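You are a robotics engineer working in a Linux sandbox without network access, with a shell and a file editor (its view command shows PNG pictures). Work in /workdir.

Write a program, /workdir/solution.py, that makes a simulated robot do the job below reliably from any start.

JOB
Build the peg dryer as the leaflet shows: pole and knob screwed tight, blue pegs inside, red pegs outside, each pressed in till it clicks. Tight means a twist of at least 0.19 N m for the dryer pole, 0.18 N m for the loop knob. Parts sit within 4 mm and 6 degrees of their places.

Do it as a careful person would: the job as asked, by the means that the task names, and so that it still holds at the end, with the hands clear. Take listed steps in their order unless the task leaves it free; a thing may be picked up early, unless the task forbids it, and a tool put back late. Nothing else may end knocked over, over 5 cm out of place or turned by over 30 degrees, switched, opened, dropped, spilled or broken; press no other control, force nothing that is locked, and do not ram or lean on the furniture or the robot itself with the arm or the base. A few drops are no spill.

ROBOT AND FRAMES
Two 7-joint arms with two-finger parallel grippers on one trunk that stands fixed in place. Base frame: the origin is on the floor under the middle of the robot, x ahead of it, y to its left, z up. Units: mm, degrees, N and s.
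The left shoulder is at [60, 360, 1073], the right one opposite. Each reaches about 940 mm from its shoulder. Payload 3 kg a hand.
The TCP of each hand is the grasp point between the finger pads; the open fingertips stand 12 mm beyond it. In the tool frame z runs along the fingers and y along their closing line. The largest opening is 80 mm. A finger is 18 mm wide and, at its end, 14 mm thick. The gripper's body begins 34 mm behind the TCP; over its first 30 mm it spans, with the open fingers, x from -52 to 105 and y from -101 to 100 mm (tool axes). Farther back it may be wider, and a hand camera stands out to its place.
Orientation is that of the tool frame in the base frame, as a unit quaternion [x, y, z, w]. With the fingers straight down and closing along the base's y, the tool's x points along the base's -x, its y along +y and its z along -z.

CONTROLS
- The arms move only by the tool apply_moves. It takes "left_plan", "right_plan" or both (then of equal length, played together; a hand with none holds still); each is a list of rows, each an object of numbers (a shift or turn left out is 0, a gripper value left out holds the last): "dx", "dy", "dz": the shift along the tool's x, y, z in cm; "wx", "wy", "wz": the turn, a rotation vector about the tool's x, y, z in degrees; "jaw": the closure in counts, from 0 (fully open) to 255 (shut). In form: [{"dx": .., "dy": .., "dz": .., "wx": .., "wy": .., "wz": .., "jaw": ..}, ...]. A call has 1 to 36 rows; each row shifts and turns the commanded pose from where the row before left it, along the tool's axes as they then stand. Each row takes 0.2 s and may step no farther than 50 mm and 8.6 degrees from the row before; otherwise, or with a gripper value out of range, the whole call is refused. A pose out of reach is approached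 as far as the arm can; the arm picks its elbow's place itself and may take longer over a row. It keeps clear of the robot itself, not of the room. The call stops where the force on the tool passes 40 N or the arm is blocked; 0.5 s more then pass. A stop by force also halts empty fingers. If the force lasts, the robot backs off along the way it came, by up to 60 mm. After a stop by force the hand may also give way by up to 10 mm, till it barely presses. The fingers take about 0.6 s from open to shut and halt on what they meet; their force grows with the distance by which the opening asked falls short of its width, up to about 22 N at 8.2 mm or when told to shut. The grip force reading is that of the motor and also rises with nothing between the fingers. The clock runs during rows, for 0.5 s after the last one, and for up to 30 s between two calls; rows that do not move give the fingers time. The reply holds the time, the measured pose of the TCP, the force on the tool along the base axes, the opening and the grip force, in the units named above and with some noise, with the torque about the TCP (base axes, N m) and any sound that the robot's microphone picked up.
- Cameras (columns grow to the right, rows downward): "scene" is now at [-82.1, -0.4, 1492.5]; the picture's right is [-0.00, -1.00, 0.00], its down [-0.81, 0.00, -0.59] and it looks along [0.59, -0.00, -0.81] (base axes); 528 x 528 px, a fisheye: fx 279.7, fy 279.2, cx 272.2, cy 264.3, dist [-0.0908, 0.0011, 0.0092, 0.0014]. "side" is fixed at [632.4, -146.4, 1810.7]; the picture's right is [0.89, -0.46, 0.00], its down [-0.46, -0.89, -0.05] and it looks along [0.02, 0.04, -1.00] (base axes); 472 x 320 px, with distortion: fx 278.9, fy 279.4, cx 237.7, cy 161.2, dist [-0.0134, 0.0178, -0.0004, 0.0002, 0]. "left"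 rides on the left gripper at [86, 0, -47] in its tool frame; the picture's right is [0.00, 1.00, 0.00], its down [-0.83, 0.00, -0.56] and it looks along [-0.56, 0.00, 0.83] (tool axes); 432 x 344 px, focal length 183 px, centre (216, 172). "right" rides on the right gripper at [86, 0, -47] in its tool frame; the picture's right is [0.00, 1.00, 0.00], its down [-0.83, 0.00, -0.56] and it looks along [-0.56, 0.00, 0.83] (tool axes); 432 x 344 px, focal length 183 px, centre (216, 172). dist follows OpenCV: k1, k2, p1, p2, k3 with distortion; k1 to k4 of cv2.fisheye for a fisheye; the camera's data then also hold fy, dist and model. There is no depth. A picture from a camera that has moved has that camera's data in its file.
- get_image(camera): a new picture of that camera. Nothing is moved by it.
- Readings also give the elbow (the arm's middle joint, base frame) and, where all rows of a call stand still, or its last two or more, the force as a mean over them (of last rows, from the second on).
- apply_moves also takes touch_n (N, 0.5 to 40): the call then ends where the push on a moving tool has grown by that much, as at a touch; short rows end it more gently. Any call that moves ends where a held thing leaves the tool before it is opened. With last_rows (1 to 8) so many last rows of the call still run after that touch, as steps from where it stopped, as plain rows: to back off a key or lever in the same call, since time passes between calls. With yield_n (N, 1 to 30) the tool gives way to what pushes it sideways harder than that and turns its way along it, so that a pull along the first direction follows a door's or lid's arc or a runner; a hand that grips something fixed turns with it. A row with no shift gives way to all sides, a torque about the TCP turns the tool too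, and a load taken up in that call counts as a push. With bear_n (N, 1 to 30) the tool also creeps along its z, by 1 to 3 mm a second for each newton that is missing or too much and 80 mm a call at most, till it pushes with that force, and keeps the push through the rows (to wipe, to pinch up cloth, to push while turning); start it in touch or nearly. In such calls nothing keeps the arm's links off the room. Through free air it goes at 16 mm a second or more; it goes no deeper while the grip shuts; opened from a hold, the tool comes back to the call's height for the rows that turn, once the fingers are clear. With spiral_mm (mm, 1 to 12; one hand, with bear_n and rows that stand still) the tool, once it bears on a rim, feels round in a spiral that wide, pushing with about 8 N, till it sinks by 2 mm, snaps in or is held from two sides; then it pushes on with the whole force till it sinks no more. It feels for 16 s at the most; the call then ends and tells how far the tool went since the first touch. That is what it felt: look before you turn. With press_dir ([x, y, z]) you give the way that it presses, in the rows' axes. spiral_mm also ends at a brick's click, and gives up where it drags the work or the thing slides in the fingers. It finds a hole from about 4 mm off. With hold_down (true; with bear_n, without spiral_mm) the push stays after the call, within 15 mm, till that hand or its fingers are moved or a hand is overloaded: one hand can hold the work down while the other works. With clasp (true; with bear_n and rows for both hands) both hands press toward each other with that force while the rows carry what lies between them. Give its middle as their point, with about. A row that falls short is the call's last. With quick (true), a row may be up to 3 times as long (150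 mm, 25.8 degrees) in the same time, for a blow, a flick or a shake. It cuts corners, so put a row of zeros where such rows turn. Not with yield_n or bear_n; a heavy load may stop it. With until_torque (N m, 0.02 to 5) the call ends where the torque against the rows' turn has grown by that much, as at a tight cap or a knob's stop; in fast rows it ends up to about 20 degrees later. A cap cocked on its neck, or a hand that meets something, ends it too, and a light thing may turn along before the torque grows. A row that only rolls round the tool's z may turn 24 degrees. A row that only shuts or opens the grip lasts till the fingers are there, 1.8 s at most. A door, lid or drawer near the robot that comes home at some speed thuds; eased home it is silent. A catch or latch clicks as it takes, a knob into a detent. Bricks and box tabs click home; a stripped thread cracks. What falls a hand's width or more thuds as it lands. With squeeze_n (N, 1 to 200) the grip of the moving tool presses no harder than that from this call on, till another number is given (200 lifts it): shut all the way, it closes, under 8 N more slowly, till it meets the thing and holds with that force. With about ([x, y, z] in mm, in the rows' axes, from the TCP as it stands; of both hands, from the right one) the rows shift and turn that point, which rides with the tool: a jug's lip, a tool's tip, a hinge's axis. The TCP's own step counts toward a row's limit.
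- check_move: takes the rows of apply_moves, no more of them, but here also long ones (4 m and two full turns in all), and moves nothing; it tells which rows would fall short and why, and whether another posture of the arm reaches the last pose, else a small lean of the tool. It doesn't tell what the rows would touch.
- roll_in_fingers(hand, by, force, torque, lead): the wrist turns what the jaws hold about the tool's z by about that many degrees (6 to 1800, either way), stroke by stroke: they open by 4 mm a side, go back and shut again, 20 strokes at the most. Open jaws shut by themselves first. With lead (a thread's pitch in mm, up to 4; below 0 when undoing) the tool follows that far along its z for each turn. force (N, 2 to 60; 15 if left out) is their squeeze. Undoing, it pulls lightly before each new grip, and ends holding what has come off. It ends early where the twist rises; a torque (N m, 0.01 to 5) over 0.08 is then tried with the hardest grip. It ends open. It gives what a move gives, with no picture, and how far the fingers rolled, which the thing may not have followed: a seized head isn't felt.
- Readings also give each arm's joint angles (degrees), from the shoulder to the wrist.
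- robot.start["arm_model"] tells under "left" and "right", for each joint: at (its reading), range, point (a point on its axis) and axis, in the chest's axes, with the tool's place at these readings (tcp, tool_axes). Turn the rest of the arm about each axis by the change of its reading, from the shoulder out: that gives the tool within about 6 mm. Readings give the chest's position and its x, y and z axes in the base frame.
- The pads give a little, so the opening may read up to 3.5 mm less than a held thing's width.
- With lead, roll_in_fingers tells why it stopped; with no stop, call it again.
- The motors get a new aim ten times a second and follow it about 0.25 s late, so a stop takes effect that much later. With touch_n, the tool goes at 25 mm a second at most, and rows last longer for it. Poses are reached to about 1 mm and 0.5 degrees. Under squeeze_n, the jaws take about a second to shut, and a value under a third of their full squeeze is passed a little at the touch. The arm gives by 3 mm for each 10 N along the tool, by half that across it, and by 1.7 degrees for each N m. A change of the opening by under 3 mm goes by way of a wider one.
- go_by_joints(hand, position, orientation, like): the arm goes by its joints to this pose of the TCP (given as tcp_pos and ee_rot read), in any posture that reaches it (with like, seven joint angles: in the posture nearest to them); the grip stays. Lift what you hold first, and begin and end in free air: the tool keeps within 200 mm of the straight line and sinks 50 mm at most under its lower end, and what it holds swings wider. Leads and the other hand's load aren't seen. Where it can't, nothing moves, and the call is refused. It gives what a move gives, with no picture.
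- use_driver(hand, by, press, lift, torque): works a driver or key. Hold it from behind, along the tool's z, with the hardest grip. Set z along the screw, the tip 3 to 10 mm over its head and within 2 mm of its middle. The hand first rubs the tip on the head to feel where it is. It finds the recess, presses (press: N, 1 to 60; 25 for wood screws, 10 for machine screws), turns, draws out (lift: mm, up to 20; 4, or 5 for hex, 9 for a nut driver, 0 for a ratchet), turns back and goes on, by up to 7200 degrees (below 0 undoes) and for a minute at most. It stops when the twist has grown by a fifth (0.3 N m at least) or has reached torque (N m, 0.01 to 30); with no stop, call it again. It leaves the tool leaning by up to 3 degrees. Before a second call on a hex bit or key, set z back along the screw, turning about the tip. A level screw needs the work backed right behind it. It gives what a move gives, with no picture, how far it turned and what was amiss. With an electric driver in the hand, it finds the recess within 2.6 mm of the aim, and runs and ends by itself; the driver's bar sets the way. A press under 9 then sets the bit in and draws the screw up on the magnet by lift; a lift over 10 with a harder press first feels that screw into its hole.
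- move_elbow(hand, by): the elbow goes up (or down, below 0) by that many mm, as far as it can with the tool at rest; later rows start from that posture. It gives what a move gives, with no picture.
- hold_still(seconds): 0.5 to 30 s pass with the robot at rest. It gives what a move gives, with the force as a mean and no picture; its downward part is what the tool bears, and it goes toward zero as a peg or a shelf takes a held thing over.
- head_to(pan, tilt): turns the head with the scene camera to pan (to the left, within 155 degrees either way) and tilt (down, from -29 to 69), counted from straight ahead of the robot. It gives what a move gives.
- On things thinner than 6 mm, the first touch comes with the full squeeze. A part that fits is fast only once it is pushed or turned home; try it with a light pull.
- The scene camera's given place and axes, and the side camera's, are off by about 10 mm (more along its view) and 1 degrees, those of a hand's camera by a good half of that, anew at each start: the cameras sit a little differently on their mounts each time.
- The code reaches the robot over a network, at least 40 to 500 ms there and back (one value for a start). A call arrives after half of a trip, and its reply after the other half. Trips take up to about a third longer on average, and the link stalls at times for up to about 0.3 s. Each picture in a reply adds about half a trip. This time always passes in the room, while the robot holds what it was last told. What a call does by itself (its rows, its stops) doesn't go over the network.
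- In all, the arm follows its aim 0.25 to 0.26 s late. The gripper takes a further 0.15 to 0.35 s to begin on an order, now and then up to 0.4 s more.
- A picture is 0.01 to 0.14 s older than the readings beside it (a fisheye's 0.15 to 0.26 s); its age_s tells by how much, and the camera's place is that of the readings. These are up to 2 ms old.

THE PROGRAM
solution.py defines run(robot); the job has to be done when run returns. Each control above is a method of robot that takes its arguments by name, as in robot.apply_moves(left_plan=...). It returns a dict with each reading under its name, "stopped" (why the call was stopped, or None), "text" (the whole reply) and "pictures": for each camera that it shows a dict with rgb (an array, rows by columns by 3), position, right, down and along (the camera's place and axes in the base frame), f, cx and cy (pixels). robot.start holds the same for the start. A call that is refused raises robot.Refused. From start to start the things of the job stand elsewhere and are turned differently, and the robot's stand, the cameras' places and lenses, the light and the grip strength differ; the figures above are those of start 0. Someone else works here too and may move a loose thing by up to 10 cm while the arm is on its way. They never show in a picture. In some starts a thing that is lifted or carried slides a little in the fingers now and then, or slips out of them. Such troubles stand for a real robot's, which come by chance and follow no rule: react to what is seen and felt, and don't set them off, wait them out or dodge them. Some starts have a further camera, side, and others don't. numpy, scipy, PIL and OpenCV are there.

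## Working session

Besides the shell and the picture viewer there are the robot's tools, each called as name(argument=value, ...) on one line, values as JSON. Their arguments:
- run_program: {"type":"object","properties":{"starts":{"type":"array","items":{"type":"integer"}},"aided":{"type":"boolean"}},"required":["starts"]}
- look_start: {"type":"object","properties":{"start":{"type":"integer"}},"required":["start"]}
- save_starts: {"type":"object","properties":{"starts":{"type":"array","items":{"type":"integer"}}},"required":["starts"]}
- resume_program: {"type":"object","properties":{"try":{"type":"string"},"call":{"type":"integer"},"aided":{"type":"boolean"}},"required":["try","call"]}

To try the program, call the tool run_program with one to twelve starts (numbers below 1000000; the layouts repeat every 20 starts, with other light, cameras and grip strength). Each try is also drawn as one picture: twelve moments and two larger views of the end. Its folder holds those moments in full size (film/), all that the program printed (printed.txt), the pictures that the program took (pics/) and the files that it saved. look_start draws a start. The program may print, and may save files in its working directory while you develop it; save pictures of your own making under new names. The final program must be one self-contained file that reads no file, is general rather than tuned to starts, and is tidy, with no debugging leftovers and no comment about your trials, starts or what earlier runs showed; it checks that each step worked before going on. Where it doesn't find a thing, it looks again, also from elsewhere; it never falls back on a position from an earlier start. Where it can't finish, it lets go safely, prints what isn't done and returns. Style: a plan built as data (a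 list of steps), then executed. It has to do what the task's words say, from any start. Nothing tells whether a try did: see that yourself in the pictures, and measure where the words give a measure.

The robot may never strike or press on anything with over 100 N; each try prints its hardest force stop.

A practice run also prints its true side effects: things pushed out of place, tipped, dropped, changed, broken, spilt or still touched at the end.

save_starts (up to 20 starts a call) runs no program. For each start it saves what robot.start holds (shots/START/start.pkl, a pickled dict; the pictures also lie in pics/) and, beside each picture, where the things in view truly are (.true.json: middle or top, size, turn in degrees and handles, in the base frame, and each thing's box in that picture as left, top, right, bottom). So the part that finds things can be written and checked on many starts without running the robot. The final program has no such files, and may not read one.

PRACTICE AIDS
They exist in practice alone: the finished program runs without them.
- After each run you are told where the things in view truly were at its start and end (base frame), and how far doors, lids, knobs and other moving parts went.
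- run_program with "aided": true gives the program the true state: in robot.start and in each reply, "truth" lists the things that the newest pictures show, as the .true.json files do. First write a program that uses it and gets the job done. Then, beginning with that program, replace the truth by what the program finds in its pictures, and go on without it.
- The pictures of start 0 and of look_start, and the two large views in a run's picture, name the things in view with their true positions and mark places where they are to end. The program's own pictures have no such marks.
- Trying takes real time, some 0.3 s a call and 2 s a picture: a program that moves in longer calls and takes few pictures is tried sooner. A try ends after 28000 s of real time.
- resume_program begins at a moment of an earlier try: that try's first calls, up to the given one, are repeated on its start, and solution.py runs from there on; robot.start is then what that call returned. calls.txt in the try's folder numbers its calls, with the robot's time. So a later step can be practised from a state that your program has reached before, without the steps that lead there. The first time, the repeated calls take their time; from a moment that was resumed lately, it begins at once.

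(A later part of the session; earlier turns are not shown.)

```bash
cd /workdir; sed -n 331,600p src/d_job.py; cat dev/wrap.py dev/build.py dev/x_drop.py
```

```text
        off = place_of(inv(hand.pose) @ part.pose @ grasp)
        if norm(off[:2]) > 1.5:
            hand.settle(hand.aim @ shift(*off[:2]))
        hand.fingers(0)
        if not -4.5 < hand.width - GRIPS[part.kind].width < 3:
            raise Trouble("the fingers missed the %s" % part.kind)
        off = inv(hand.pose) @ part.pose @ grasp
        hand.hold = hand.gripped = shift(off[0, 3], 0, off[2, 3]) @ turn(y=rotvec(off)[1]) @ inv(grasp)
        hand.load = part
        self.loose.remove(part)
        hand.move(shift(z=6) @ hand.aim, shift(z=lift) @ hand.aim, pace=(3, 12), rest=2)
        self.check_load(hand.look())

    def let_go(self, opening):
        hand = self.hand
        hand.load = None
        hand.fingers(opening)
        hand.move(hand.aim @ shift(z=-STANDOFF), pace=15, rest=2)

    def set_down(self, pose, opening):
        """Puts the held part back among the loose ones, at that pose."""
        hand, part = self.hand, self.hand.load
        tool = pose @ inv(hand.hold)
        self.travel(shift(z=10) @ tool)
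        hand.move(shift(z=-5) @ tool, pace=2.5, touch_n=3)
        part.pose = pose
        self.loose.append(part)
        self.let_go(opening)

    def draw_nearer(self, part):
        """Takes an arm that lies too far off with a leaning hand, and lays it down nearer."""
        cost, grasp = self.best_grasp(part, [shift(50, 0, 27) @ turn(x=lean) @ down(0) for lean in (-16, 16)])
        if part.kind != "arm" or not np.isfinite(cost):
            raise Trouble("there is no way to grip the %s" % part.kind)
        side = np.sign(part.pose[:3, 1] @ (self.hand.shoulder - part.middle))
        pose = part.pose @ shift(y=side * 70)
        self.pick(part, grasp, 44, 10)
        self.set_down(pose, 44)

    def bring(self, seat):
        """Carries the held part to just above its seat, looking at both.  Returns the tool's pose at the seat."""
        hand, views = self.hand, []
        cost, spin = self.best_spin(seat, hand.hold, hand.split(hand.aim)[1])
        if not np.isfinite(cost):
            raise Trouble("there is no way to bring the %s to its place" % seat.name)
        for height in (28, 6) if seat.onto else (8,):
            above = shift(z=seat.entry + height) @ self.seat_pose(seat) @ spin @ inv(hand.hold)
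            if not views:
                self.travel(above)
            elif hand.move(above, pace=5, rest=2, touch_n=4):
                raise Trouble("the %s met something above its place" % seat.name)
            views.append(hand.look())
            self.check_load(views[-1])
            if seat.onto:
                self.track_dryer(views)
        return self.seat_pose(seat) @ spin @ inv(hand.hold)

    def lower(self, seat, tool):
        """Lowers the held part into its seat by touch, trying a little aside where it catches."""
        hand, height = self.hand, seat.entry + 2
        ahead = turn(z=hand.split(tool)[1])[:3, :2]
        for nudge in NUDGES:
            goal = shift(*(ahead @ nudge)) @ tool
            hand.settle(shift(z=height + 1.5) @ goal)
            touched = hand.move(shift(z=-5) @ goal, pace=3, touch_n=5)
            height = hand.pose[2, 3] - tool[2, 3]
            if not touched:
                raise Trouble("the %s met nothing at its place" % seat.name)
            if height < seat.play:
                return
        raise Trouble("the %s does not go in" % seat.name)

    def click(self, seat):
        hand = self.hand
        for force in (12, 20, None):
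            if "snap" in hand.text or "click" in hand.text:
                return
            if force:
                hand.move(shift(z=-9) @ hand.aim, pace=1, touch_n=force)
        raise Trouble("the %s did not click" % seat.name)

    def start_thread(self, seat):
        """Gives the held part a first turn about its own axis, and tries with a light pull whether it holds."""
        hand = self.hand
        axis, sweep = shift(*hand.load.middle), min(270, hand.split(hand.aim)[2] + 145)
        hand.move(*[shift(z=-seat.pitch * angle / 360) @ about(axis, turn(z=-angle)) @ hand.aim
                    for angle in np.arange(7.5, sweep + 1, 7.5)])
        rest = hand.aim
        if not hand.move(shift(z=5) @ rest, pace=0.8, touch_n=3):
            raise Trouble("the thread of the %s did not take" % seat.name)
        hand.move(rest, pace=2)

    def run_down(self, seat, height):
        """Screws the part, which stands that high above its seat, down stroke by stroke until it resists."""
        hand, grip = self.hand, GRIPS[seat.kind]
        for _ in range(int(height / seat.pitch * 360 / 290) + 3):
            hand.fingers(grip.width + 16)
            hand.roll(hand.split(hand.aim)[2] - 145)
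            place = place_of(self.seat_pose(seat)) + [0, 0, max(height, 0) + grip.tips + 12]
            hand.settle(shift(*place) @ down(hand.split(hand.aim)[1]))
            hand.fingers(0)
            if hand.roll(290, seat.pitch, until_torque=0.08):
                break
            height -= seat.pitch * 290 / 360

    def check_seated(self, seat, views):
        """Whether the pictures show the part, and at its proper height."""
        body = self.built[seat.name]
        others = [other for other in self.bodies if other is not body]
        freedom = Freedom([body.copy()], body.pose, [1, 1, 5, 1, 1, 30])
        rows = grid(z=np.arange(-2, 12, 0.5), wz=steps(90 * (seat.kind == "knob"), 10))
        score = freedom.scan(views, others, rows, 0.8, False)
        if seat.kind == "knob":
            body.pose = body.pose @ turn(z=freedom.used[5])
        return score > 0.45 and freedom.used[2] < 3

    def install(self, name):
        hand, seat = self.hand, SEATS[name]
        grip = GRIPS[seat.kind]
        if name not in self.built:
            while not hand.load:
                part = self.next_part(seat.kind)
                grasp = self.plan_grasp(part, seat)
                if grasp is None:
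                    self.draw_nearer(part)
                else:
                    self.pick(part, grasp, grip.opening, grip.lift)
            part, tool = hand.load, self.bring(seat)
            self.lower(seat, tool)
            if "peg" in seat.kind:
                self.click(seat)
            if seat.pitch:
                self.start_thread(seat)
            height = part.pose[2, 3] - self.seat_pose(seat)[2, 3]
            part.pose = self.seat_pose(seat) @ turn(z=0 if seat.kind in ("hub", "arm") else yaw_of(part.pose))
            self.built[name], hand.load = part, None
            if seat.pitch:
                self.run_down(seat, height)
            self.let_go(grip.opening)
        views = [hand.look()]
        self.track_dryer(views)
        if not self.check_seated(seat, views):
            print("the %s may not be seated" % name)

    def tighten(self, name, height, width, lean, sweep):
        """Grips a screwed part at that height, leaning as given, and turns it until the torque says it is tight."""
        hand, body, opening = self.hand, self.built[name], width + 22
        axis, clutter = body.pose @ turn(z=-yaw_of(body.pose)), self.clutter(opening)
        options = []
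        for spin in spins(0):
            tool = axis @ spin @ shift(z=height) @ down(0, lean)
            turned = [about(axis, turn(z=-angle)) @ tool for angle in np.arange(0, sweep + 1, 15)]
            if all(abs(hand.split(a)[2] - hand.split(b)[2]) < 90 for a, b in zip(turned, turned[1:])):
                cost = clutter.cost(turned + [pose @ shift(z=-STANDOFF) for pose in (turned[0], turned[-1])])
                options.append((cost + abs(hand.split(tool)[2] + 60 * hand.sign - sweep / 2) / 20, tool))
        cost, tool = min(options, key=lambda option: option[0])
        if not np.isfinite(cost):
            raise Trouble("there is no way to grip the %s for tightening" % name)
        self.travel(tool @ shift(z=-STANDOFF), opening)
        if hand.move(tool, pace=5, touch_n=5):
            raise Trouble("the fingers met something on the way to the %s" % name)
        for _ in range(8):
            hand.settle(tool)
            torque, turned = self.wrench(axis, width, sweep)
            hand.fingers(opening)
            if torque > TIGHT_ENOUGH:
                self.tight.add(name)
                print("%s tightened with %.2f N m" % (name, torque))
                return self.let_go(opening)
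            hand.move(*[about(axis, turn(z=-angle)) @ tool for angle in np.arange(turned, 0, -7)], tool)
        raise Trouble("the %s does not get tight" % name)

    def wrench(self, axis, width, sweep):
        """Grips and turns clockwise in small steps.  Returns the greatest torque and how far it turned."""
        hand = self.hand
        zero = hand.twist(4)
        hand.fingers(0)
        if abs(hand.width - width) > 4.5:
            raise Trouble("the fingers missed the part to tighten")
        torque, most, turned = 0.0, 0.0, 0.0
        while turned < sweep and most < TIGHT:
            angle = np.clip((TIGHT - torque) / 0.03, 2, 7)
            hand.move(about(axis, turn(z=-angle)) @ hand.aim)
            turned, torque = turned + angle, hand.torque[2] - zero
            if torque > TIGHT_ENOUGH - 0.02:
                torque = hand.twist(3) - zero
                most = max(most, torque)
        return most, turned

    def back_off(self):
        """After a trouble: up and away from whatever the hand was at."""
        hand = self.hand
        if not hand.load:
            hand.fingers(min(80, hand.width + 14))
        way = shift(z=30) @ hand.aim if hand.load else hand.aim @ shift(z=-30)
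        if hand.slack(way) > 0:
            hand.move(way, pace=10)

    def finish(self):
        self.travel(self.park(self.hand))


# ----------------------------------------------------------------------------------------
# The plan

ARMS = {"arm 1": 0, "arm 2": 180, "arm 3": 90, "arm 4": 270}
SEATS = {seat.name: seat for seat in [
    Seat("foot", "foot", None, None, 0, 0, 3),
    Seat("dish", "dish", "foot", shift(z=14), 0, 22, 3),
    Seat("pole", "pole", "foot", shift(z=22), 0, 14, 9, pitch=1.5),
    Seat("hub", "hub", "pole", shift(z=182), 42, 57, 3),
    *[Seat(name, "arm", "hub", turn(z=angle) @ shift(18, 0, 22), 17, 17, 4) for name, angle in ARMS.items()],
    Seat("disc", "disc", "pole", shift(z=182), 8, 23, 2.5),
    Seat("knob", "knob", "pole", shift(z=183), 0, 14, 10, pitch=1.25),
    *[Seat("%s on %s" % (kind, name), kind, name, shift(along, 0, 29), 54, 54, 5)
      for kind, along in (("blue peg", 55), ("red peg", 101)) for name in ARMS],
]}

Step = namedtuple("Step", "title hand action details")
PLAN = [
    Step("find the parts on the left", "left", Job.survey,
         dict(wanted={"hub": 1, "disc": 1, "arm": 4, "knob": 1}, marks=("hub", "disc"))),
    Step("find the parts on the right", "right", Job.survey,
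         dict(wanted={"foot": 1, "dish": 1, "blue peg": 4, "red peg": 4, "pole": 1}, marks=("blue peg", "red peg"))),
    Step("stand the foot within reach", "right", Job.install, dict(name="foot")),
    Step("lay the dish on the foot", "right", Job.install, dict(name="dish")),
    Step("screw the pole on", "right", Job.install, dict(name="pole")),
    Step("tighten the pole", "right", Job.tighten, dict(name="pole", height=138, width=36, lean=60, sweep=45)),
    Step("measure the pole", "left", Job.study, {}),
    Step("put the hub on", "left", Job.install, dict(name="hub")),
    *[Step("put %s in" % name, "left", Job.install, dict(name=name)) for name in ARMS],
    Step("lay the disc on", "left", Job.install, dict(name="disc")),
    Step("screw the knob on", "left", Job.install, dict(name="knob")),
    Step("tighten the knob", "left", Job.tighten, dict(name="knob", height=15, width=30, lean=0, sweep=150)),
    Step("measure the arms", "right", Job.study, {}),
    *[Step("press in the " + name, "right", Job.install, dict(name=name)) for name in SEATS if "peg" in name],
    Step("take the hands away", "right", Job.finish, {}),
]
ATTEMPTS = 5


def attempt(job, robot, step):
    for _ in range(ATTEMPTS):
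        try:
            job.take_over(step.hand)
            step.action(job, **step.details)
            return True
        except (Trouble, robot.Refused) as trouble:
            print("%s: %s" % (step.title, trouble))
            try:
                job.back_off()
            except (Trouble, robot.Refused):
                pass
    return False


def run(robot):
    job = Job(robot)
    job.begin()
    for index, step in enumerate(PLAN):
        if not attempt(job, robot, step):
            print("Not done:", "; ".join(step.title for step in PLAN[index:]))
            return
        print("done:", step.title)


# ======================= development wrapper (not part of the final program) =======================
import pickle as _pk, time as _tm, traceback as _tb, base64 as _b64, zlib as _zl
np.set_printoptions(precision=2, suppress=True, linewidth=220)
_S = dict(n=0, t=0.0, job=None, views=[], cpu=_tm.process_time(), truth=None)
def _show(T): return np.r_[place_of(T), rotvec(T)]
def _dump(b): return (b.kind, b.pose.copy(), (b.shape.solids[0].high - b.shape.solids[0].low).tolist() if b.kind == 'rack' else None)
def _state(job):
    return dict(table=job.table, tables=dict(job.tables), loose=[_dump(b) for b in job.loose], fixtures=[_dump(b) for b in job.fixtures],
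                built={k: _dump(b) for k, b in job.built.items()}, tight=set(job.tight), side=job.hand.side if job.hand else None,
                extra={k: v for k, v in job.__dict__.items() if k not in ('hands', 'hand', 'table', 'tables', 'loose', 'fixtures', 'built', 'tight')},
                hands={s: dict(mount=h.mount.copy(), offset=h.offset.copy(), aim=h.aim.copy(), pose=h.pose.copy(), width=h.width, hold=h.hold, gripped=h.gripped, load=_dump(h.load) if h.load else None) for s, h in job.hands.items()})
def _body(d): return Body(d[0], d[1], Shape([box(d[2][0], d[2][1], (0, d[2][2]))]) if d[2] else None)
def _restore(job, st):
    job.table, job.tables, job.tight = st['table'], dict(st['tables']), set(st['tight'])
    job.loose = [_body(d) for d in st['loose']]; job.fixtures = [_body(d) for d in st['fixtures']]; job.built = {k: _body(d) for k, d in st['built'].items()}
    job.__dict__.update(st.get('extra', {}))
    for s, h in job.hands.items():
        d = st['hands'][s]
        for k in ('mount', 'offset', 'aim', 'pose', 'width', 'hold', 'gripped'): setattr(h, k, d[k])
        h.load = _body(d['load']) if d['load'] else None
    job.hand = job.hands[st['side']] if st['side'] else None
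def _flush():
    for rec in _S['views']:
        rec['after'] = _state(_S['job']); _pk.dump(rec, open('v%04d.pkl' % rec['n'], 'wb'))
    _S['views'] = []
def _swivel(r, side):
    h = _S['job'].hands[side]; T = shift(*r[side + '_tcp_pos']); T[:3, :3] = Rotation.from_quat(r[side + '_ee_rot']).as_matrix()
    a = h.wrist(T) - h.shoulder; a /= norm(a); e = np.array(r[side + '_elbow']) - h.shoulder; e -= a * (e @ a)
    return np.degrees(np.arcsin(e @ np.cross([0, 0, 1], a) / norm(e) / norm(a[:2])))
class _Robot:
    def __init__(s, r): s._r = r; s.start = r.start; s.Refused = r.Refused
    def __getattr__(s, name):
        def call(**k):
            _flush(); _S['n'] += 1
            r = getattr(s._r, name)(**k)
            _S['t'] = r.get('time', _S['t'])
            if name == 'get_image' and k['camera'] in ('left', 'right'):
                pic = dict(r['pictures'][k['camera']]); pic['rgb'] = cv2.imencode('.png', np.asarray(pic['rgb']))[1].tobytes()
                _S['views'].append(dict(n=_S['n'], side=k['camera'], pic=pic, truth=r.get('truth'), before=_state(_S['job']))); _S['truth'] = r.get('truth')
                print('  #%d look %s' % (_S['n'], k['camera']))
            elif name == 'apply_moves':
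                side = 'left' if 'left_plan' in k else 'right'
                ex = [l[:160] for l in r['text'].split('\n') if not l.startswith(('time', 'left_', 'right_', 'chest', 'head pan', 'left joints', 'right joints', 'stops so far')) and 'as much as was asked' not in l and l.strip()]
                T = np.eye(4); T[:3, :3] = Rotation.from_quat(r[side + '_ee_rot']).as_matrix(); T = T @ turn(y=180)
                print('  #%d t%.0f %s%d%s' % (_S['n'], _S['t'], side[0].upper(), len(k[side + '_plan']), ' TOUCH' if r['stopped'] else ''), r[side + '_tcp_pos'], 'yaw %.0f tilt %.1f' % (yaw_of(T), tilt_of(T)),
                      'F', r[side + '_ft_force'], 'T', r[side + '_torque'], 'w', r[side + '_width'], 'q7', r[side + '_joint angles'][6], 'sw %.0f' % _swivel(r, side), ('>> ' + ' | '.join(ex)) if ex else '')
            return r
        return call
_NAMES = {'foot': 'weighted foot', 'dish': 'drip dish', 'pole': 'dryer pole', 'hub': 'square hub', 'arm': 'dryer arm', 'disc': 'lock disc', 'knob': 'loop knob', 'blue peg': 'fork peg', 'red peg': 'fork peg'}
def _vs(b):
    c = [t for t in _S['truth'] or [] if t['name'] == _NAMES.get(b.kind)]
    if not c: return ''
    t = min(c, key=lambda t: norm(b.middle - t['centre']))
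    return '(est-true %s tilt %s)' % (np.round(b.middle - t['centre'], 1), t['tilt'])
def _after(cls, name, fn):
    old = getattr(cls, name) if cls else globals()[name]
    def new(*a, **k):
        t = _tm.process_time(); r = old(*a, **k); fn(r, _tm.process_time() - t, *a, **k); return r
    setattr(cls, name, new) if cls else globals().__setitem__(name, new)
_S['scans'] = []
_after(Freedom, 'scan', lambda r, dt, f, *a, **k: _S['scans'].append((r, f.used.copy())))
_after(None, 'fit', lambda r, dt, *a, **k: _S.__setitem__('support', {b.kind[:4]: round(float(v), 2) for b, v in r.items()}))
_after(None, 'search', lambda r, dt, v, kind, *a, **k: print('    search %s %.1fs' % (kind, dt), ['%.2f@%d,%d' % (s, *b.middle[:2]) for s, b in r[:9]]))
_after(None, 'fit_mount', lambda r, dt, v, bodies, o: print('    mount %.1fs' % dt, _show(v[0].hand.mount), 'rise %.2f' % r, 'offset', v[0].hand.offset, len(v), _S['support'], *['\n       %s %s %s' % (b.kind, _show(b.pose)[[0, 1, 2, 5]], _vs(b)) for b in bodies]))
_after(Job, 'locate', lambda r, dt, j, p, *a: print('    locate %s moved %.2f score %.2f' % (p.kind, r, _S['scans'][-1][0]), _S['support'], _show(p.pose)[[0, 1, 2, 5]], _vs(p)))
_after(Job, 'check_load', lambda r, dt, j, v: print('    load scan %.2f' % _S['scans'][-1][0], _S['scans'][-1][1][[0, 2, 4]], _S['support'], 'SLID' if j.hand.gripped is j.hand.hold else '', 'hold-anchor', _show(j.hand.hold @ inv(j.hand.gripped)), _vs(v.riders[-1]), '%.1fs' % dt))
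_after(Job, 'track_dryer', lambda r, dt, j, *a, **k: print('    dryer %.1fs table %.2f' % (dt, j.table), _S['support'], ' '.join('%s%s' % (n[0] + n[-1], np.round(np.r_[place_of(b.pose), yaw_of(b.pose), tilt_of(b.pose)], 1)[:2 if n in ('foot', 'dish', 'pole') else 5]) for n, b in j.built.items() if 'peg' not in n), _vs(j.built.get('pole', j.built['foot']))))
_after(Job, 'check_seated', lambda r, dt, j, seat, v: print('    seated', seat.name, r, 'score %.2f' % _S['scans'][-1][0], _S['scans'][-1][1], _vs(j.built[seat.name])))
_after(Job, 'lower', lambda r, dt, j, seat, tool: print('    lowered', seat.name, 'off', place_of(j.hand.pose) - place_of(tool), 'in tool', place_of(inv(tool) @ j.hand.pose)[:2]))
_after(Clutter, 'route', lambda r, dt, c, g: dt > 0.7 and print('    route %.1fs' % dt))
_after(Job, 'plan_grasp', lambda r, dt, *a: dt > 1 and print('    plan %.1fs' % dt))
_init = Job.__init__
def _newinit(j, robot): _init(j, robot); _S['job'] = j
Job.__init__ = _newinit
_attempt = attempt
def attempt(job, robot, step):
    i = PLAN.index(step) if step in PLAN else -1
    _pk.dump(dict(state=_state(job), n=_S['n'], step=i), open('s%02d.pkl' % i, 'wb'))
    print('== STEP %d %s (call %d, t %.0f, cpu %.0f)' % (i, step.title, _S['n'], _S['t'], _tm.process_time() - _S['cpu']))
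    if i == _STOP: raise SystemExit
    return _attempt(job, robot, step)
_run = run
def run(robot):
    try:
        if _RESUME:
            d = _pk.loads(_zl.decompress(_b64.b64decode(_RESUME))); r = _Robot(robot)
            r.start = d['start']; job = Job(r); _restore(job, d['state']); _S['n'] = d['n']
            for step in PLAN[d['step']:]:
                if not attempt(job, r, step): print('FAILED'); break
        else: _run(_Robot(robot))
    except SystemExit: pass
    except Exception: print(_tb.format_exc())
    _flush(); print('== END t %.0f cpu %.0f' % (_S['t'], _tm.process_time() - _S['cpu']))
"""build.py final | dev [stop=N] [resume=runs/NNN_startK:step] [extra=file]"""
import sys,glob,pickle,zlib,base64
src=''.join(open(f).read() for f in sorted(glob.glob('/workdir/src/[a-y]_*.py')))
o=dict(a.split('=') for a in sys.argv[2:])
if sys.argv[1]=='dev':
    res=''
    if 'resume' in o:
        run,step=o['resume'].split(':'); d=pickle.load(open('%s/s%02d.pkl'%(run,int(step)),'rb'))
        st=pickle.load(open('/workdir/shots/0/start.pkl','rb')); st['pictures']={k:{'position':v['position']} for k,v in st['pictures'].items()}; d['start']=st
        res=base64.b64encode(zlib.compress(pickle.dumps(d))).decode(); print('resume at call',d['n'])
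    src+='\n_STOP=%s\n_RESUME=%r\n'%(o.get('stop','None'),res)+open('/workdir/dev/wrap.py').read()
    if 'extra' in o: src+=open(o['extra']).read()
open('/workdir/solution.py','w').write(src); compile(src,'s','exec'); print(len(src.split('\n')),'lines')

def _drops(job, names, fractions):
    for name, fraction in zip(names, fractions):
        try:
            seat = SEATS[name]; grip = GRIPS[seat.kind]; hand = job.hand
            part = job.next_part(seat.kind)
            job.pick(part, job.plan_grasp(part, seat), grip.opening, grip.lift)
            cost, spin = job.best_spin(seat, hand.hold, hand.split(hand.aim)[1])
            goal = shift(z=seat.entry + 28) @ job.seat_pose(seat) @ spin @ inv(hand.hold)
            way = job.clutter(hand.width).route(goal)
            poses = [hand.aim]
            for g in way: poses += hand.between(poses[-1], g, 40)
            rows = [dict(zip(ROW_KEYS, np.r_[place_of(s) / 10, rotvec(s)].tolist())) for s in [inv(a) @ b for a, b in zip(poses, poses[1:])]]
            k = max(0, int(fraction * len(rows)) - 2); rows[k]['jaw'] = jaw_for(hand.width + 14)
            print('DROP', name, 'row', k, 'of', len(rows), place_of(poses[k + 2]))
            hand.load = None
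            hand.play(rows, goal)
            job.hand.robot.hold_still(seconds=3)
            job.overview([(540, 170, 300, 0), (540, 340, 280, 0)])
        except Trouble as t: print('trouble', t)
    job.overview([(620, 90, 330, 25), (620, 400, 260, -25), (600, -20, 330, 0), (680, 250, 280, 0)])
    job.finish()
    job.hand.robot.get_image(camera='scene')
    raise SystemExit
```

```bash
cd /workdir; cat dev/rep.py dev/sub.py dev/lg.sh dev/off.py; ls runs; ls runs/018_start4 | head -30; ls dev
```

```text
"""offline: rebuild job and view from a run's vNNNN.pkl"""
exec(open('/workdir/dev/off.py').read())
_w=open('/workdir/dev/wrap.py').read()
exec(_w[_w.index('def _body'):_w.index('def _flush')])
_st=pickle.load(open('/workdir/shots/0/start.pkl','rb'))
class Fake:
    start=_st
    class Refused(Exception): pass
    def get_image(s,camera): return {'pictures':{camera:s.pic}}
def rd(run): return glob.glob('/workdir/runs/'+run)[0] if '/' not in run else run
def load(run,n,when='before',job=None):
    rec=pickle.load(open('%s/v%04d.pkl'%(rd(run),n),'rb'))
    pic=dict(rec['pic']); pic['rgb']=cv2.imdecode(np.frombuffer(pic['rgb'],np.uint8),1)
    r=Fake(); r.pic=pic; j=Job(r); _restore(j,rec['before']); h=j.hands[rec['side']]; v=h.look()
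    if when=='after':
        _restore(j,rec['after'])
        if h.load and len(v.riders)>1: v.riders[1].pose=v.riders[0].pose@h.hold
    if job: v.hand=job.hands[rec['side']]
    v.raw=pic['rgb']; v.name='%s:%d'%(run[:11],n); v.truth=rec['truth']
    return j,v
def looks(run): return sorted(int(f[-8:-4]) for f in glob.glob(rd(run)+'/v*.pkl'))
def draw(run,ns,out='/tmp/o.png',cols=2,S=2,when='after',half=None,centre=None,bare=False):
    ims=[]
    for n in ns:
        j,v=load(run,n,when); bodies=[] if bare else [b for b in j.bodies if b.shape.colour]+v.riders[1:]
        ims.append(overlay(v,bodies,j.bodies,S=S,half=half,centre=centre))
    sheet(ims,out,cols)
if __name__=='__main__' and len(sys.argv)>2 and sys.argv[0].endswith('rep.py'):
    o=dict(a.split('=') for a in sys.argv[2:] if '=' in a)
    draw(sys.argv[1],[int(a) for a in sys.argv[2:] if '=' not in a],**{k:(v if k in('out','when') else eval(v)) for k,v in o.items()})
def sub(f,a,b):
    f='/workdir/src/'+{'a':'a_geom','b':'b_vision','c':'c_hand','d':'d_job'}[f]+'.py' if len(f)==1 else f
    s=open(f).read(); assert s.count(a)==1,(f,a,s.count(a)); open(f,'w').write(s.replace(a,b))
#!/bin/bash
# lg.sh run from to [cols]
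awk -v a="== STEP $2 " -v b="== STEP $(( ${3:-$2} + 1 )) " 'index($0,a)==1{p=1} index($0,b)==1{p=0} p' /workdir/runs/$1/printed.txt | sed -e 's/ tilt / /; s/\[//g; s/\]//g; s/,//g; s/  */ /g' | cut -c1-${4:-200}
"""offline helpers"""
import sys,pickle,time,glob
src=''.join(open(f).read() for f in sorted(glob.glob('/workdir/src/[a-y]_*.py')))
exec(compile(src,'src','exec'))
np.set_printoptions(precision=2,suppress=True,linewidth=200)
class Dummy:
    def __init__(s): s.mount=np.eye(4)
def oldview(path,hand,side):
    d=pickle.load(open(path,'rb')); st=d['state']
    T=np.eye(4); u,_,vt=np.linalg.svd(np.array([d['right'],d['down'],d['along']]).T); T[:3,:3]=u@vt; T[:3,3]=d['position']
    tool=np.eye(4); tool[:3,:3]=Rotation.from_quat(st[side+'_ee_rot']).as_matrix(); tool[:3,3]=st[side+'_tcp_pos']
    v=View(hand,d,T,[Body('gripper',tool,gripper_shape(st[side+'_width']))]); v.raw=d['rgb']; v.truth=d['truth']; v.name=path.split('/')[-1]; v.tool=tool; v.width=st[side+'_width']
    return v
def overlay(v,bodies,others=(),S=4,half=60,centre=None,reach=1.5):
    ss=[s for s in (v.sight(b,list(others)+list(bodies),reach) for b in bodies) if s]
    raw=getattr(v,'raw',None); raw=v.rgb.astype(np.uint8) if raw is None else raw
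    if half is None: im=raw; o=np.zeros(2)
    else:
        uv=np.vstack([v.project(moved(s.body.pose,s.points)) for s in ss]) if ss else np.array([[216,172.]])
        c=np.round((uv.max(0)+uv.min(0))/2 if centre is None else centre)
        im=cv2.getRectSubPix(raw,(2*half+1,2*half+1),(float(c[0]),float(c[1]))); o=c-half
    im=cv2.resize(im,None,fx=S,fy=S,interpolation=cv2.INTER_CUBIC)
    for s in ss:
        uv=v.project(moved(s.body.pose,s.points)); e=misses(s)
        for q,m,w in zip((uv-o+.5)*S-.5,e,s.weights):
            cv2.circle(im,(int(round(q[0]*16)),int(round(q[1]*16))),int(16*(1.0 if S>2.5 else .6)),(0,255,0) if w>.1 and abs(m)<.5 else (255,255,0) if w>.1 else (255,0,255),-1,cv2.LINE_AA,4)
    im=np.ascontiguousarray(im[::-1,::-1]); cv2.putText(im,getattr(v,'name',''),(5,15),0,.5,(255,255,0),1)
    return im
def sheet(ims,out,cols=3):
    ims=list(ims)
    while len(ims)%cols: ims.append(ims[0]*0)
    cv2.imwrite(out,np.vstack([np.hstack(ims[i:i+cols]) for i in range(0,len(ims),cols)])[...,::-1])
def show(T): return np.r_[place_of(T),rotvec(T)]
def ring_stats(views,body,others=(),reach=1.5):
    """mean radial residual (mm) per ring/flank of a round body"""
    acc={}
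    for v in views:
        s=v.sight(body,others,reach)
        if not s: continue
        P=s.points; r=np.hypot(P[:,0],P[:,1]); e=misses(s); W=moved(body.pose,P)
        er=(P*[1,1,0]/r[:,None])@body.pose[:3,:3].T
        dr=((v.project(W+er*.1)-v.project(W))*s.normals).sum(1)*10; dz=((v.project(W+body.pose[:3,2]*.1)-v.project(W))*s.normals).sum(1)*10
        zs={z for so in body.shape.solids if hasattr(so,'z') for z in so.z}
        for p,rr,a,b,c,w in zip(P,r,dr,dz,e,s.weights):
            acc.setdefault((round(rr,1),round(p[2],1) if round(p[2],3) in zs else -1),[]).append((a,b,c,w))
    for k in sorted(acc):
        A=np.array(acc[k]); w=A[:,3].copy()
        if w.sum()<4: continue
        x=np.zeros(2)
        for _ in range(5):
            ww=w/(1+((A[:,2]+A[:,:2]@x)/.4)**2); x=-np.linalg.solve((A[:,:2].T*ww)@A[:,:2]+np.eye(2)*.05,(A[:,:2].T*ww)@A[:,2])
        print('  r %5.1f z %5.1f n %4d w %.2f  dr %5.2f dz %5.2f  mad %.2f'%(*k,len(A),w.mean(),*x,np.median(np.abs(A[:,2]+A[:,:2]@x)[w>.1])))
002_start1
003_start0
004_start1
005_start4
006_start6
007_start6
008_start6
009_start6
010_start6
011_start6
012_start6
013_start6
014_start6
015_start4
015_start6
016_start6
017_start1
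017_start6
018_start2
018_start3
018_start4
018_start5
019_start2
calls.txt
film
film.png
pics
printed.txt
s00.pkl
s01.pkl
s02.pkl
s03.pkl
s04.pkl
s05.pkl
s06.pkl
s07.pkl
s08.pkl
s09.pkl
s10.pkl
s11.pkl
s12.pkl
s13.pkl
solution.py
v0004.pkl
v0006.pkl
v0008.pkl
v0010.pkl
v0012.pkl
v0014.pkl
v0016.pkl
v0018.pkl
v0021.pkl
v0023.pkl
build.py
e1.py
e10.py
e11.py
e12.py
e13.py
e2.py
e3.py
e4.py
e5.py
e6.py
e7.py
e8.py
e9.py
lg.sh
lib0.py
m1.py
m2.py
m3.py
mL6.npy
mR6.npy
meas.py
mountL.pkl
mountR.pkl
off.py
rep.py
stat.py
sub.py
t1.py
t2.py
t3.py
t4.py
t5.py
t6.py
view.py
wrap.py
x1.py
x_drop.py
```

View /workdir/start0/pics/000_scene.png

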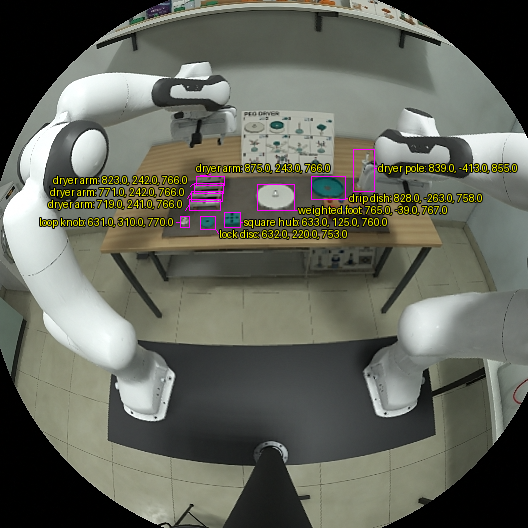

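View /workdir/runs/018_start2/film.png

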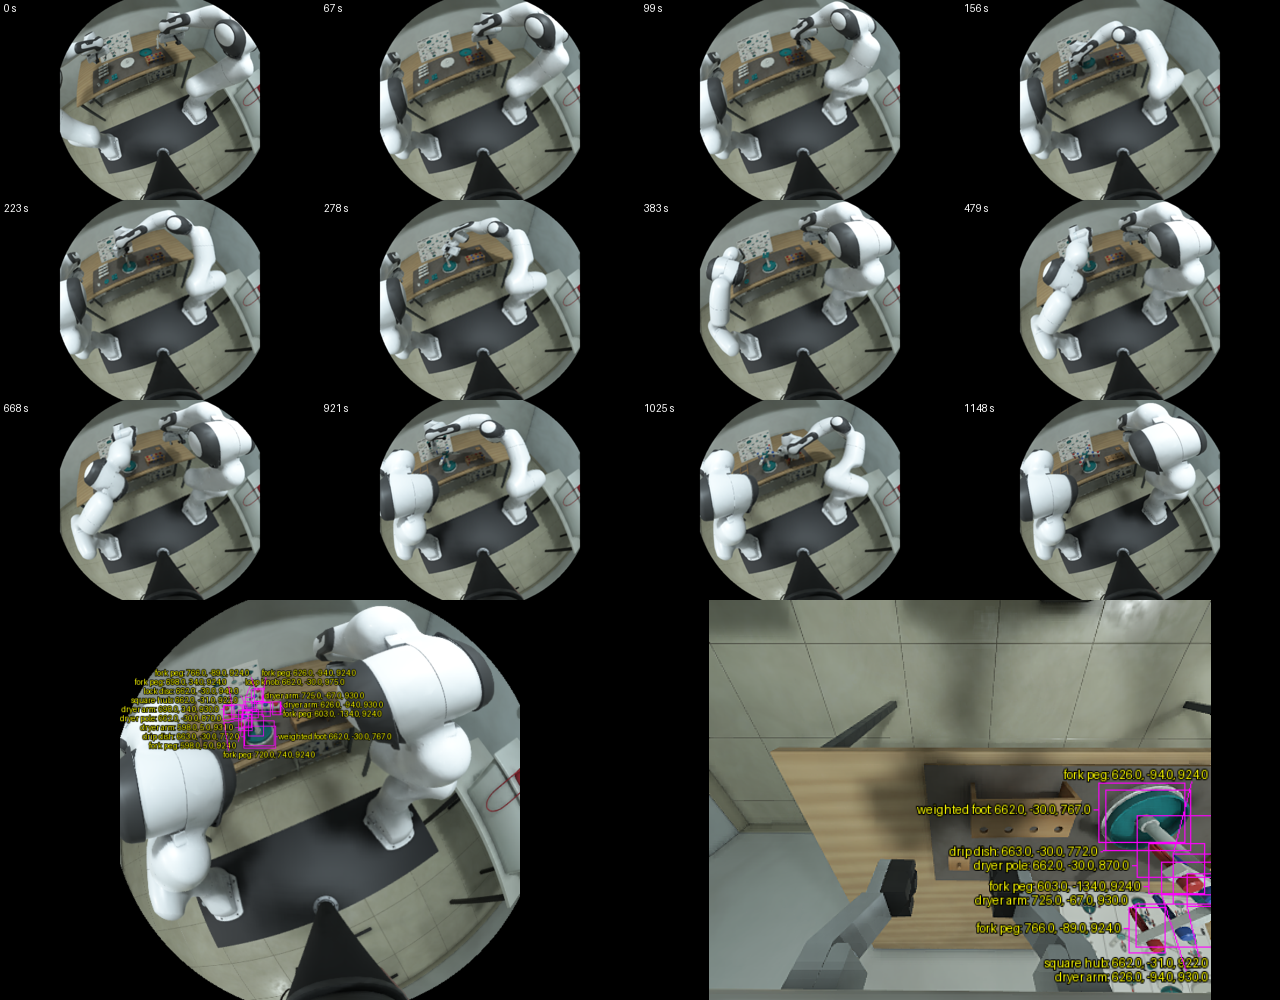

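```bash
cd /workdir; dev/lg.sh 018_start2 3 5 170 | head -120
```

```text
== STEP 3 lay the dish on the foot (call 55 t 139 cpu 40)
 #56 t143 R8 801.6 -183.9 825.2 yaw -180 0.0 F -0.5 -0.6 0.0 T -0.01 0.03 0.0 w 25.5 q7 -153.5 
 #57 look right
 locate dish moved 0.13 score 1.00 {'dish': 0.96} 801.89 -250.24 748.7 0. (est-true -0.1 -0.2 -0.1 0)
 #58 t147 R15 801.2 -182.0 766.1 yaw -180 0.0 F -0.6 0.4 -0.1 T 0.01 0.01 0.0 w 25.5 q7 -153.4 
 #59 look right
 locate dish moved 0.27 score 1.00 {'dish': 0.94} 801.79 -250.19 748.95 0. (est-true -0.2 -0.2 0.1 0)
 #60 t149 R1 801.3 -182.0 766.2 yaw -180 0.0 F 1.5 -0.8 0.0 T 0.01 0.04 0.0 w 3.3 q7 -153.4 
 #61 t152 R8 802.1 -181.8 795.9 yaw -180 0.1 F -0.2 -0.6 -0.8 T 0.08 0.01 0.01 w 3.3 q7 -153.5 
 #62 look right
 load scan 0.89 -1. 0. 0. {'dish': 0.91} hold-anchor -0.23 0.08 0.26 0.04 -0.08 0.42 (est-true -0. 0.2 -0.7 0) 0.3s
 #63 t156 R11 660.0 37.9 829.0 yaw -179 0.2 F -0.8 0.3 0.1 T 0.06 0.01 0.0 w 3.3 q7 -130.3 
 #64 look right
 load scan 0.86 0. 0. 0. {'dish': 0.9} hold-anchor -0.26 0.11 0.28 0.11 -0.17 0.48 (est-true 0.3 -0.7 -0.6 0) 0.4s
 dryer 0.0s table 748.58 {'foot': 0.95} ft660. -29. (est-true 0. 0. -0.2 0)
 #65 t160 R7 660.8 39.4 808.6 yaw -179 0.2 F 0.1 -0.4 -0.8 T 0.05 0.0 0.01 w 3.3 q7 -130.0 
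 #66 look right
 load scan 0.86 -1. 1. 0. {'dish': 0.84} hold-anchor -0.24 0.04 0.21 0.08 -0.1 0.44 (est-true -0.1 0.3 0.3 0) 0.4s
 dryer 0.1s table 748.58 {'foot': 0.96} ft660. -28.9 (est-true 0. 0.1 -0.2 0)
 #67 t162 R2 660.5 38.5 806.5 yaw -179 0.2 F 0.2 0.6 -0.7 T 0.01 -0.04 0.01 w 3.3 q7 -130.0 
 #68 t163 R2 660.5 38.6 806.6 yaw -179 0.2 F 0.1 -0.4 -0.4 T 0.03 0.03 0.01 w 3.3 q7 -130.0 
 #69 t165 R2 659.5 38.9 806.3 yaw -179 0.2 F 0.9 -0.4 -0.2 T 0.04 0.04 0.04 w 3.3 q7 -129.9 
 #70 t168 R11 TOUCH 659.6 40.0 780.3 yaw -179 0.2 F 1.6 -0.1 -0.8 T 0.0 -0.02 0.0 w 3.3 q7 -129.6 
 lowered dish off -0.05 0.68 0.11 in tool -0.04 -0.68
 #71 t169 R1 659.6 40.0 780.3 yaw -179 0.2 F -0.3 -0.4 -0.1 T -0.01 -0.01 -0.01 w 26.4 q7 -129.6 
 #72 t172 R6 659.1 39.3 839.3 yaw -179 0.1 F -0.7 -0.2 0.5 T 0.0 -0.02 0.05 w 26.4 q7 -130.4 
 #73 look right
 dryer 0.1s table 748.57 {'foot': 0.96 'dish': 0.89} ft660.2 -28.9 dh659.8 -28.2 (est-true 0.2 0.1 -0.3 0)
 seated dish True score 0.82 0. 0. -0.5 0. 0. 0. (est-true -0.2 -0.2 -0.2 0)
done: lay the dish on the foot
== STEP 4 screw the pole on (call 73 t 172 cpu 42)
 #74 t177 R16 812.1 -398.5 980.8 yaw 165 0.0 F -0.5 -0.3 -1.2 T 0.02 0.03 -0.01 w 34.3 q7 -158.3 
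 #75 look right
 locate pole moved 0.12 score 0.85 {'pole': 0.87} 811.47 -400.36 756.5 0. (est-true 0.5 -0.4 0.2 0)
 #76 t182 R15 810.8 -399.3 921.6 yaw 165 0.0 F -0.3 -0.4 -0.1 T -0.03 -0.03 -0.01 w 34.3 q7 -157.4 
 #77 look right
 locate pole moved 0.52 score 0.56 {'pole': 0.86} 811.03 -400.16 756.33 0. (est-true 0.1 -0.2 -0. 0)
 #78 t184 R1 810.8 -399.3 921.8 yaw 165 0.0 F 0.2 0.7 -0.7 T 0.02 0.0 -0.03 w 11.4 q7 -157.4 
 #79 t187 R8 811.1 -399.8 957.3 yaw 165 0.0 F 0.6 -0.6 -0.8 T 0.0 0.01 -0.02 w 11.4 q7 -158.1 
 #80 look right
 load scan 0.77 1. -1. 0. {'pole': 0.92} hold-anchor 0.1 0.11 0.14 -0.23 -0.22 0. (est-true -0.5 -0. -0.7 0) 0.4s
 #81 t192 R13 658.6 -29.0 980.7 yaw -150 0.5 F -0.1 0.0 -0.6 T 0.0 0.01 0.0 w 11.4 q7 -166.0 
 #82 look right
 load scan 0.84 0. 0. 0. {'pole': 0.86} hold-anchor 0.12 0.2 0.18 -0.18 -0.01 0. (est-true -0.7 -0.6 -0.3 0) 0.3s
 dryer 0.1s table 748.56 {'foot': 1.0 'dish': 0.82} ft660.1 -28.8 dh659.5 -27.9 (est-true 0.1 0.2 -0.3 0)
 #83 t195 R7 659.8 -29.9 955.6 yaw -150 0.2 F -1.1 0.0 -0.8 T 0.01 -0.01 -0.01 w 11.4 q7 -164.7 
 #84 look right
 load scan 0.84 -1. 0. 0. {'pole': 0.91} hold-anchor 0.17 0.14 0.17 -0.23 -0.05 0. (est-true 0.1 -0.6 -0.3 0) 0.4s
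 dryer 0.2s table 748.56 {'foot': 1.0 'dish': 0.83} ft660.2 -28.8 dh659.5 -28. (est-true 0.2 0.2 -0.3 0)
 #85 t197 R2 660.1 -29.0 952.6 yaw -150 0.2 F 0.7 0.5 -0.5 T 0.02 0.01 0.0 w 11.4 q7 -164.6 
 #86 t199 R2 660.1 -29.0 952.6 yaw -150 0.2 F -0.3 -0.3 -1.0 T 0.0 0.02 -0.02 w 11.4 q7 -164.6 
 #87 t200 R2 659.3 -28.6 953.5 yaw -150 0.2 F -0.5 -0.2 -0.3 T 0.04 0.01 -0.01 w 11.4 q7 -164.6 
 #88 t202 R8 TOUCH 659.1 -29.6 940.7 yaw -150 0.2 F 0.7 0.1 -1.9 T 0.05 -0.06 0.03 w 11.4 q7 -164.2 
 lowered pole off -0.47 -0.59 4.51 in tool -0.7 0.26
 #89 t210 R36 659.2 -30.3 940.0 yaw -60 0.3 F -2.9 -0.3 -5.1 T 0.07 0.09 0.06 w 11.4 q7 87.5 
 #90 t212 R7 TOUCH 658.5 -30.5 939.7 yaw -60 0.1 F -3.1 -0.5 -2.8 T 0.03 0.0 -0.01 w 11.4 q7 87.6 
 #91 t213 R1 658.9 -30.5 939.8 yaw -60 0.2 F -4.4 1.1 -4.4 T -0.01 0.03 0.01 w 11.4 q7 87.5 
 #92 t215 R1 658.6 -30.5 939.9 yaw -60 0.1 F -0.1 -0.3 -0.1 T 0.0 0.02 0.0 w 28.5 q7 87.6 
 #93 t219 R14 659.0 -30.6 940.2 yaw -141 0.3 F -0.2 0.3 -0.2 T 0.02 -0.03 -0.01 w 28.5 q7 -173.1 
 #94 t220 R2 660.5 -29.2 939.5 yaw -141 0.2 F 0.1 -0.7 -0.2 T 0.01 0.01 -0.03 w 28.5 q7 -172.8 
 #95 t221 R2 660.5 -29.4 940.2 yaw -141 0.2 F 0.0 -0.4 -0.2 T 0.04 0.02 0.0 w 28.5 q7 -172.8 
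 #96 t222 R2 661.0 -28.5 939.1 yaw -141 0.2 F 0.3 0.3 0.5 T -0.01 0.01 -0.02 w 28.5 q7 -172.7 
 #97 t224 R1 660.7 -27.8 938.9 yaw -141 0.2 F -1.3 2.6 -0.1 T 0.04 -0.01 0.01 w 11.3 q7 -172.7 
 #98 t230 R15 663.1 -31.1 939.7 yaw -71 0.8 F 4.6 -1.8 0.8 T -0.06 -0.09 0.08 w 11.3 q7 98.0 
 #99 t232 R1 665.1 -32.4 938.9 yaw -72 0.6 F -0.4 1.3 -0.3 T 0.02 -0.03 -0.01 w 28.4 q7 97.9 
 #100 t236 R15 661.1 -30.4 937.9 yaw -141 0.2 F 1.9 -4.0 0.0 T -0.02 0.01 -0.06 w 28.9 q7 -173.3 
 #101 t237 R2 660.3 -30.2 938.3 yaw -141 0.2 F 4.0 -4.3 1.3 T 0.0 -0.04 0.0 w 28.9 q7 -173.1 
 #102 t239 R2 660.3 -30.1 938.3 yaw -141 0.2 F 3.9 -3.6 0.0 T 0.02 -0.05 -0.01 w 28.9 q7 -173.1 
 #103 t240 R2 660.3 -30.1 938.3 yaw -141 0.2 F 3.5 -4.0 0.1 T 0.0 -0.05 0.03 w 28.9 q7 -173.1 
 #104 t241 R1 660.2 -30.8 938.1 yaw -141 0.2 F 2.7 -5.1 -0.6 T -0.1 -0.09 -0.04 w 11.5 q7 -173.2 
 #105 t246 R15 656.4 -23.9 936.7 yaw -71 0.5 F -8.1 2.2 6.1 T 0.06 0.38 0.01 w 11.5 q7 97.6 
 #106 t249 R1 654.8 -23.4 936.2 yaw -71 0.2 F -0.3 -0.5 -0.3 T -0.05 -0.03 0.04 w 27.4 q7 97.9 
 #107 t253 R15 657.4 -26.6 936.1 yaw -140 0.2 F -1.7 3.1 2.1 T 0.02 0.0 -0.05 w 28.0 q7 -173.6 
 #108 t254 R2 657.9 -26.8 936.2 yaw -140 0.3 F -4.4 2.8 0.9 T -0.01 -0.01 0.04 w 27.9 q7 -173.5 
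 #109 t255 R2 657.9 -26.8 936.2 yaw -140 0.3 F -3.9 4.0 0.3 T -0.01 0.03 0.02 w 27.9 q7 -173.5 
 #110 t257 R2 657.9 -26.8 936.2 yaw -140 0.3 F -2.9 3.9 0.3 T 0.01 0.04 0.04 w 27.9 q7 -173.5 
 #111 t258 R1 657.5 -25.8 936.7 yaw -140 0.6 F -5.7 3.4 2.0 T 0.11 0.11 0.02 w 11.4 q7 -173.7 
 #112 t262 R15 TOUCH 661.4 -32.7 934.1 yaw -68 0.2 F -3.6 -2.3 1.3 T 0.09 -0.12 -0.12 w 11.4 q7 93.5 >> stopped in row 15 (right hand): the torque grew by the amount aske
 #113 t264 R1 661.2 -32.8 935.3 yaw -67 0.2 F 0.3 0.2 -0.6 T -0.01 0.0 0.01 w 34.1 q7 93.5 
 #114 t266 R6 660.1 -31.5 994.3 yaw -68 0.2 F 0.2 -0.5 0.4 T 0.01 -0.02 0.0 w 34.1 q7 94.0 
 #115 look right
 dryer 0.1s table 748.55 {'foot': 1.0 'dish': 0.9 'pole': 0.9} ft661. -32.9 dh661.6 -32.4 pe661. -32.9 (est-true -0. 0.1 -0.8 0)
 seated pole True score 0.82 0. 0. 1. 0. 0. 0. (est-true -0. 0.1 -0.8 0)
done: screw the pole on
== STEP 5 tighten the pole (call 115 t 266 cpu 45)
 #116 t274 R29 687.7 -80.0 939.4 yaw 120 59.8 F 0.5 -0.3 0.0 T 0.01 0.0 -0.03 w 58.3 q7 -117.7 
 #117 t277 R13 659.3 -31.7 907.5 yaw 120 59.8 F -0.1 0.6 -0.2 T 0.01 0.01 0.01 w 58.3 q7 -118.9 
 #118 t279 R2 660.3 -31.6 908.7 yaw 120 59.8 F -1.1 0.4 0.1 T 0.01 -0.01 0.01 w 58.3 q7 -118.7 
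 #119 t280 R2 661.1 -32.2 908.4 yaw 120 59.8 F 0.2 -0.1 0.0 T -0.01 -0.03 -0.01 w 58.3 q7 -118.7 
 #120 t281 R2 661.2 -32.3 908.5 yaw 120 59.8 F -0.2 -1.1 -0.1 T -0.02 -0.01 -0.02 w 58.3 q7 -118.7 
 #121 t282 R1 661.2 -32.3 908.5 yaw 120 59.8 F -0.6 0.3 -0.7 T 0.02 0.03 0.0 w 58.3 q7 -118.7 
 #122 t284 R1 661.2 -32.3 908.5 yaw 120 59.8 F -0.1 -0.2 -0.4 T 0.06 0.0 0.01 w 58.3 q7 -118.7 
 #123 t285 R1 661.2 -32.3 908.5 yaw 120 59.8 F -0.5 0.1 -0.3 T -0.01 0.0 0.0 w 58.3 q7 -118.7 
 #124 t286 R1 661.2 -32.3 908.5 yaw 120 59.8 F -0.4 -1.3 1.2 T 0.0 0.02 -0.01 w 58.3 q7 -118.7 
 #125 t288 R1 661.6 -33.1 908.8 yaw 120 59.8 F -2.1 -1.5 0.7 T 0.04 -0.1 -0.01 w 34.5 q7 -118.9 
 #126 t289 R2 661.3 -32.7 908.7 yaw 113 60.1 F -1.7 -0.6 -0.1 T 0.18 -0.36 0.07 w 34.5 q7 -118.8 
 #127 t290 R2 661.2 -32.0 908.7 yaw 107 59.9 F -1.2 0.4 -0.1 T -0.02 -0.02 0.15 w 34.5 q7 -118.9 
 #128 t292 R1 661.4 -32.0 908.7 yaw 102 59.8 F -3.3 1.2 0.9 T -0.04 -0.19 0.26 w 34.5 q7 -119.2 
 #129 t293 R1 661.4 -32.0 908.7 yaw 102 59.9 F -3.3 -0.1 0.1 T -0.01 -0.2 0.27 w 34.5 q7 -119.2 
 #130 t294 R1 661.4 -32.0 908.7 yaw 102 59.9 F -2.3 1.5 -0.4 T 0.04 -0.19 0.19 w 34.5 q7 -119.2 
 #131 t295 R1 661.4 -32.0 908.7 yaw 102 59.9 F -3.7 1.1 0.8 T -0.01 -0.19 0.17 w 34.5 q7 -119.3 
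 #132 t296 R1 661.3 -32.0 908.7 yaw 100 60.0 F -1.8 1.8 0.5 T 0.0 0.07 0.21 w 34.5 q7 -119.7 
 #133 t297 R1 661.4 -32.0 908.7 yaw 99 60.0 F -2.2 2.4 0.6 T -0.02 -0.01 0.23 w 34.5 q7 -119.6 
 #134 t298 R1 661.4 -32.0 908.7 yaw 99 60.1 F -1.7 1.5 0.4 T 0.03 -0.08 0.24 w 34.5 q7 -119.6 
 #135 t299 R1 661.4 -32.0 908.7 yaw 99 59.9 F -0.9 2.5 -0.1 T 0.01 0.01 0.14 w 34.5 q7 -119.6 
 #136 t301 R1 661.6 -32.9 908.5 yaw 96 59.9 F 1.8 -0.6 -0.5 T 0.01 0.0 0.25 w 34.5 q7 -120.2 
 #137 t302 R1 661.5 -32.9 908.5 yaw 96 59.9 F 2.1 -0.9 0.2 T -0.02 -0.03 0.17 w 34.5 q7 -120.2 
 #138 t303 R1 661.5 -32.9 908.5 yaw 96 60.0 F 2.0 -1.7 -0.5 T -0.04 -0.02 0.13 w 34.5 q7 -120.2 
 #139 t304 R1 661.5 -32.9 908.5 yaw 96 60.0 F 2.3 -1.6 0.3 T 0.0 -0.02 0.1 w 34.5 q7 -120.2 
 #140 t305 R1 661.3 -31.2 908.6 yaw 91 59.9 F -0.2 3.0 0.0 T 0.12 -0.13 0.34 w 34.5 q7 -121.7 
 #141 t306 R1 661.3 -31.3 908.6 yaw 91 59.9 F -0.9 2.2 0.0 T 0.04 -0.11 0.27 w 34.5 q7 -121.7 
 #142 t307 R1 661.3 -31.3 908.6 yaw 91 59.8 F -1.3 2.2 0.2 T 0.05 -0.12 0.2 w 34.5 q7 -121.7 
 #143 t308 R1 661.3 -31.3 908.6 yaw 91 59.8 F -1.5 3.4 0.1 T 0.03 -0.07 0.13 w 34.5 q7 -121.7 
 #144 t309 R1 662.2 -32.0 908.6 yaw 89 60.0 F 1.4 -0.9 -0.4 T -0.01 -0.13 0.39 w 34.4 q7 -122.5 
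 #145 t310 R1 662.1 -31.9 908.6 yaw 88 60.0 F 3.2 -0.3 1.8 T 0.0 -0.2 0.36 w 34.4 q7 -122.5 
 #146 t312 R1 662.1 -31.9 908.6 yaw 88 60.0 F 2.1 -0.2 -0.1 T -0.02 -0.21 0.24 w 34.4 q7 -122.6 
 #147 t313 R1 662.1 -31.9 908.6 yaw 88 59.9 F 2.1 0.1 0.1 T 0.02 -0.2 0.21 w 34.4 q7 -122.6 
 #148 t314 R1 661.4 -31.7 908.3 yaw 87 59.7 F -2.0 -0.9 0.6 T 0.04 -0.07 0.42 w 34.4 q7 -122.9 
 #149 t315 R1 661.4 -31.7 908.3 yaw 86 59.7 F -3.0 0.4 -0.7 T 0.03 -0.05 0.35 w 34.4 q7 -122.9 
 #150 t316 R1 661.5 -31.6 908.3 yaw 86 59.6 F -3.6 1.0 0.1 T -0.01 -0.07 0.32 w 34.4 q7 -122.8 
```

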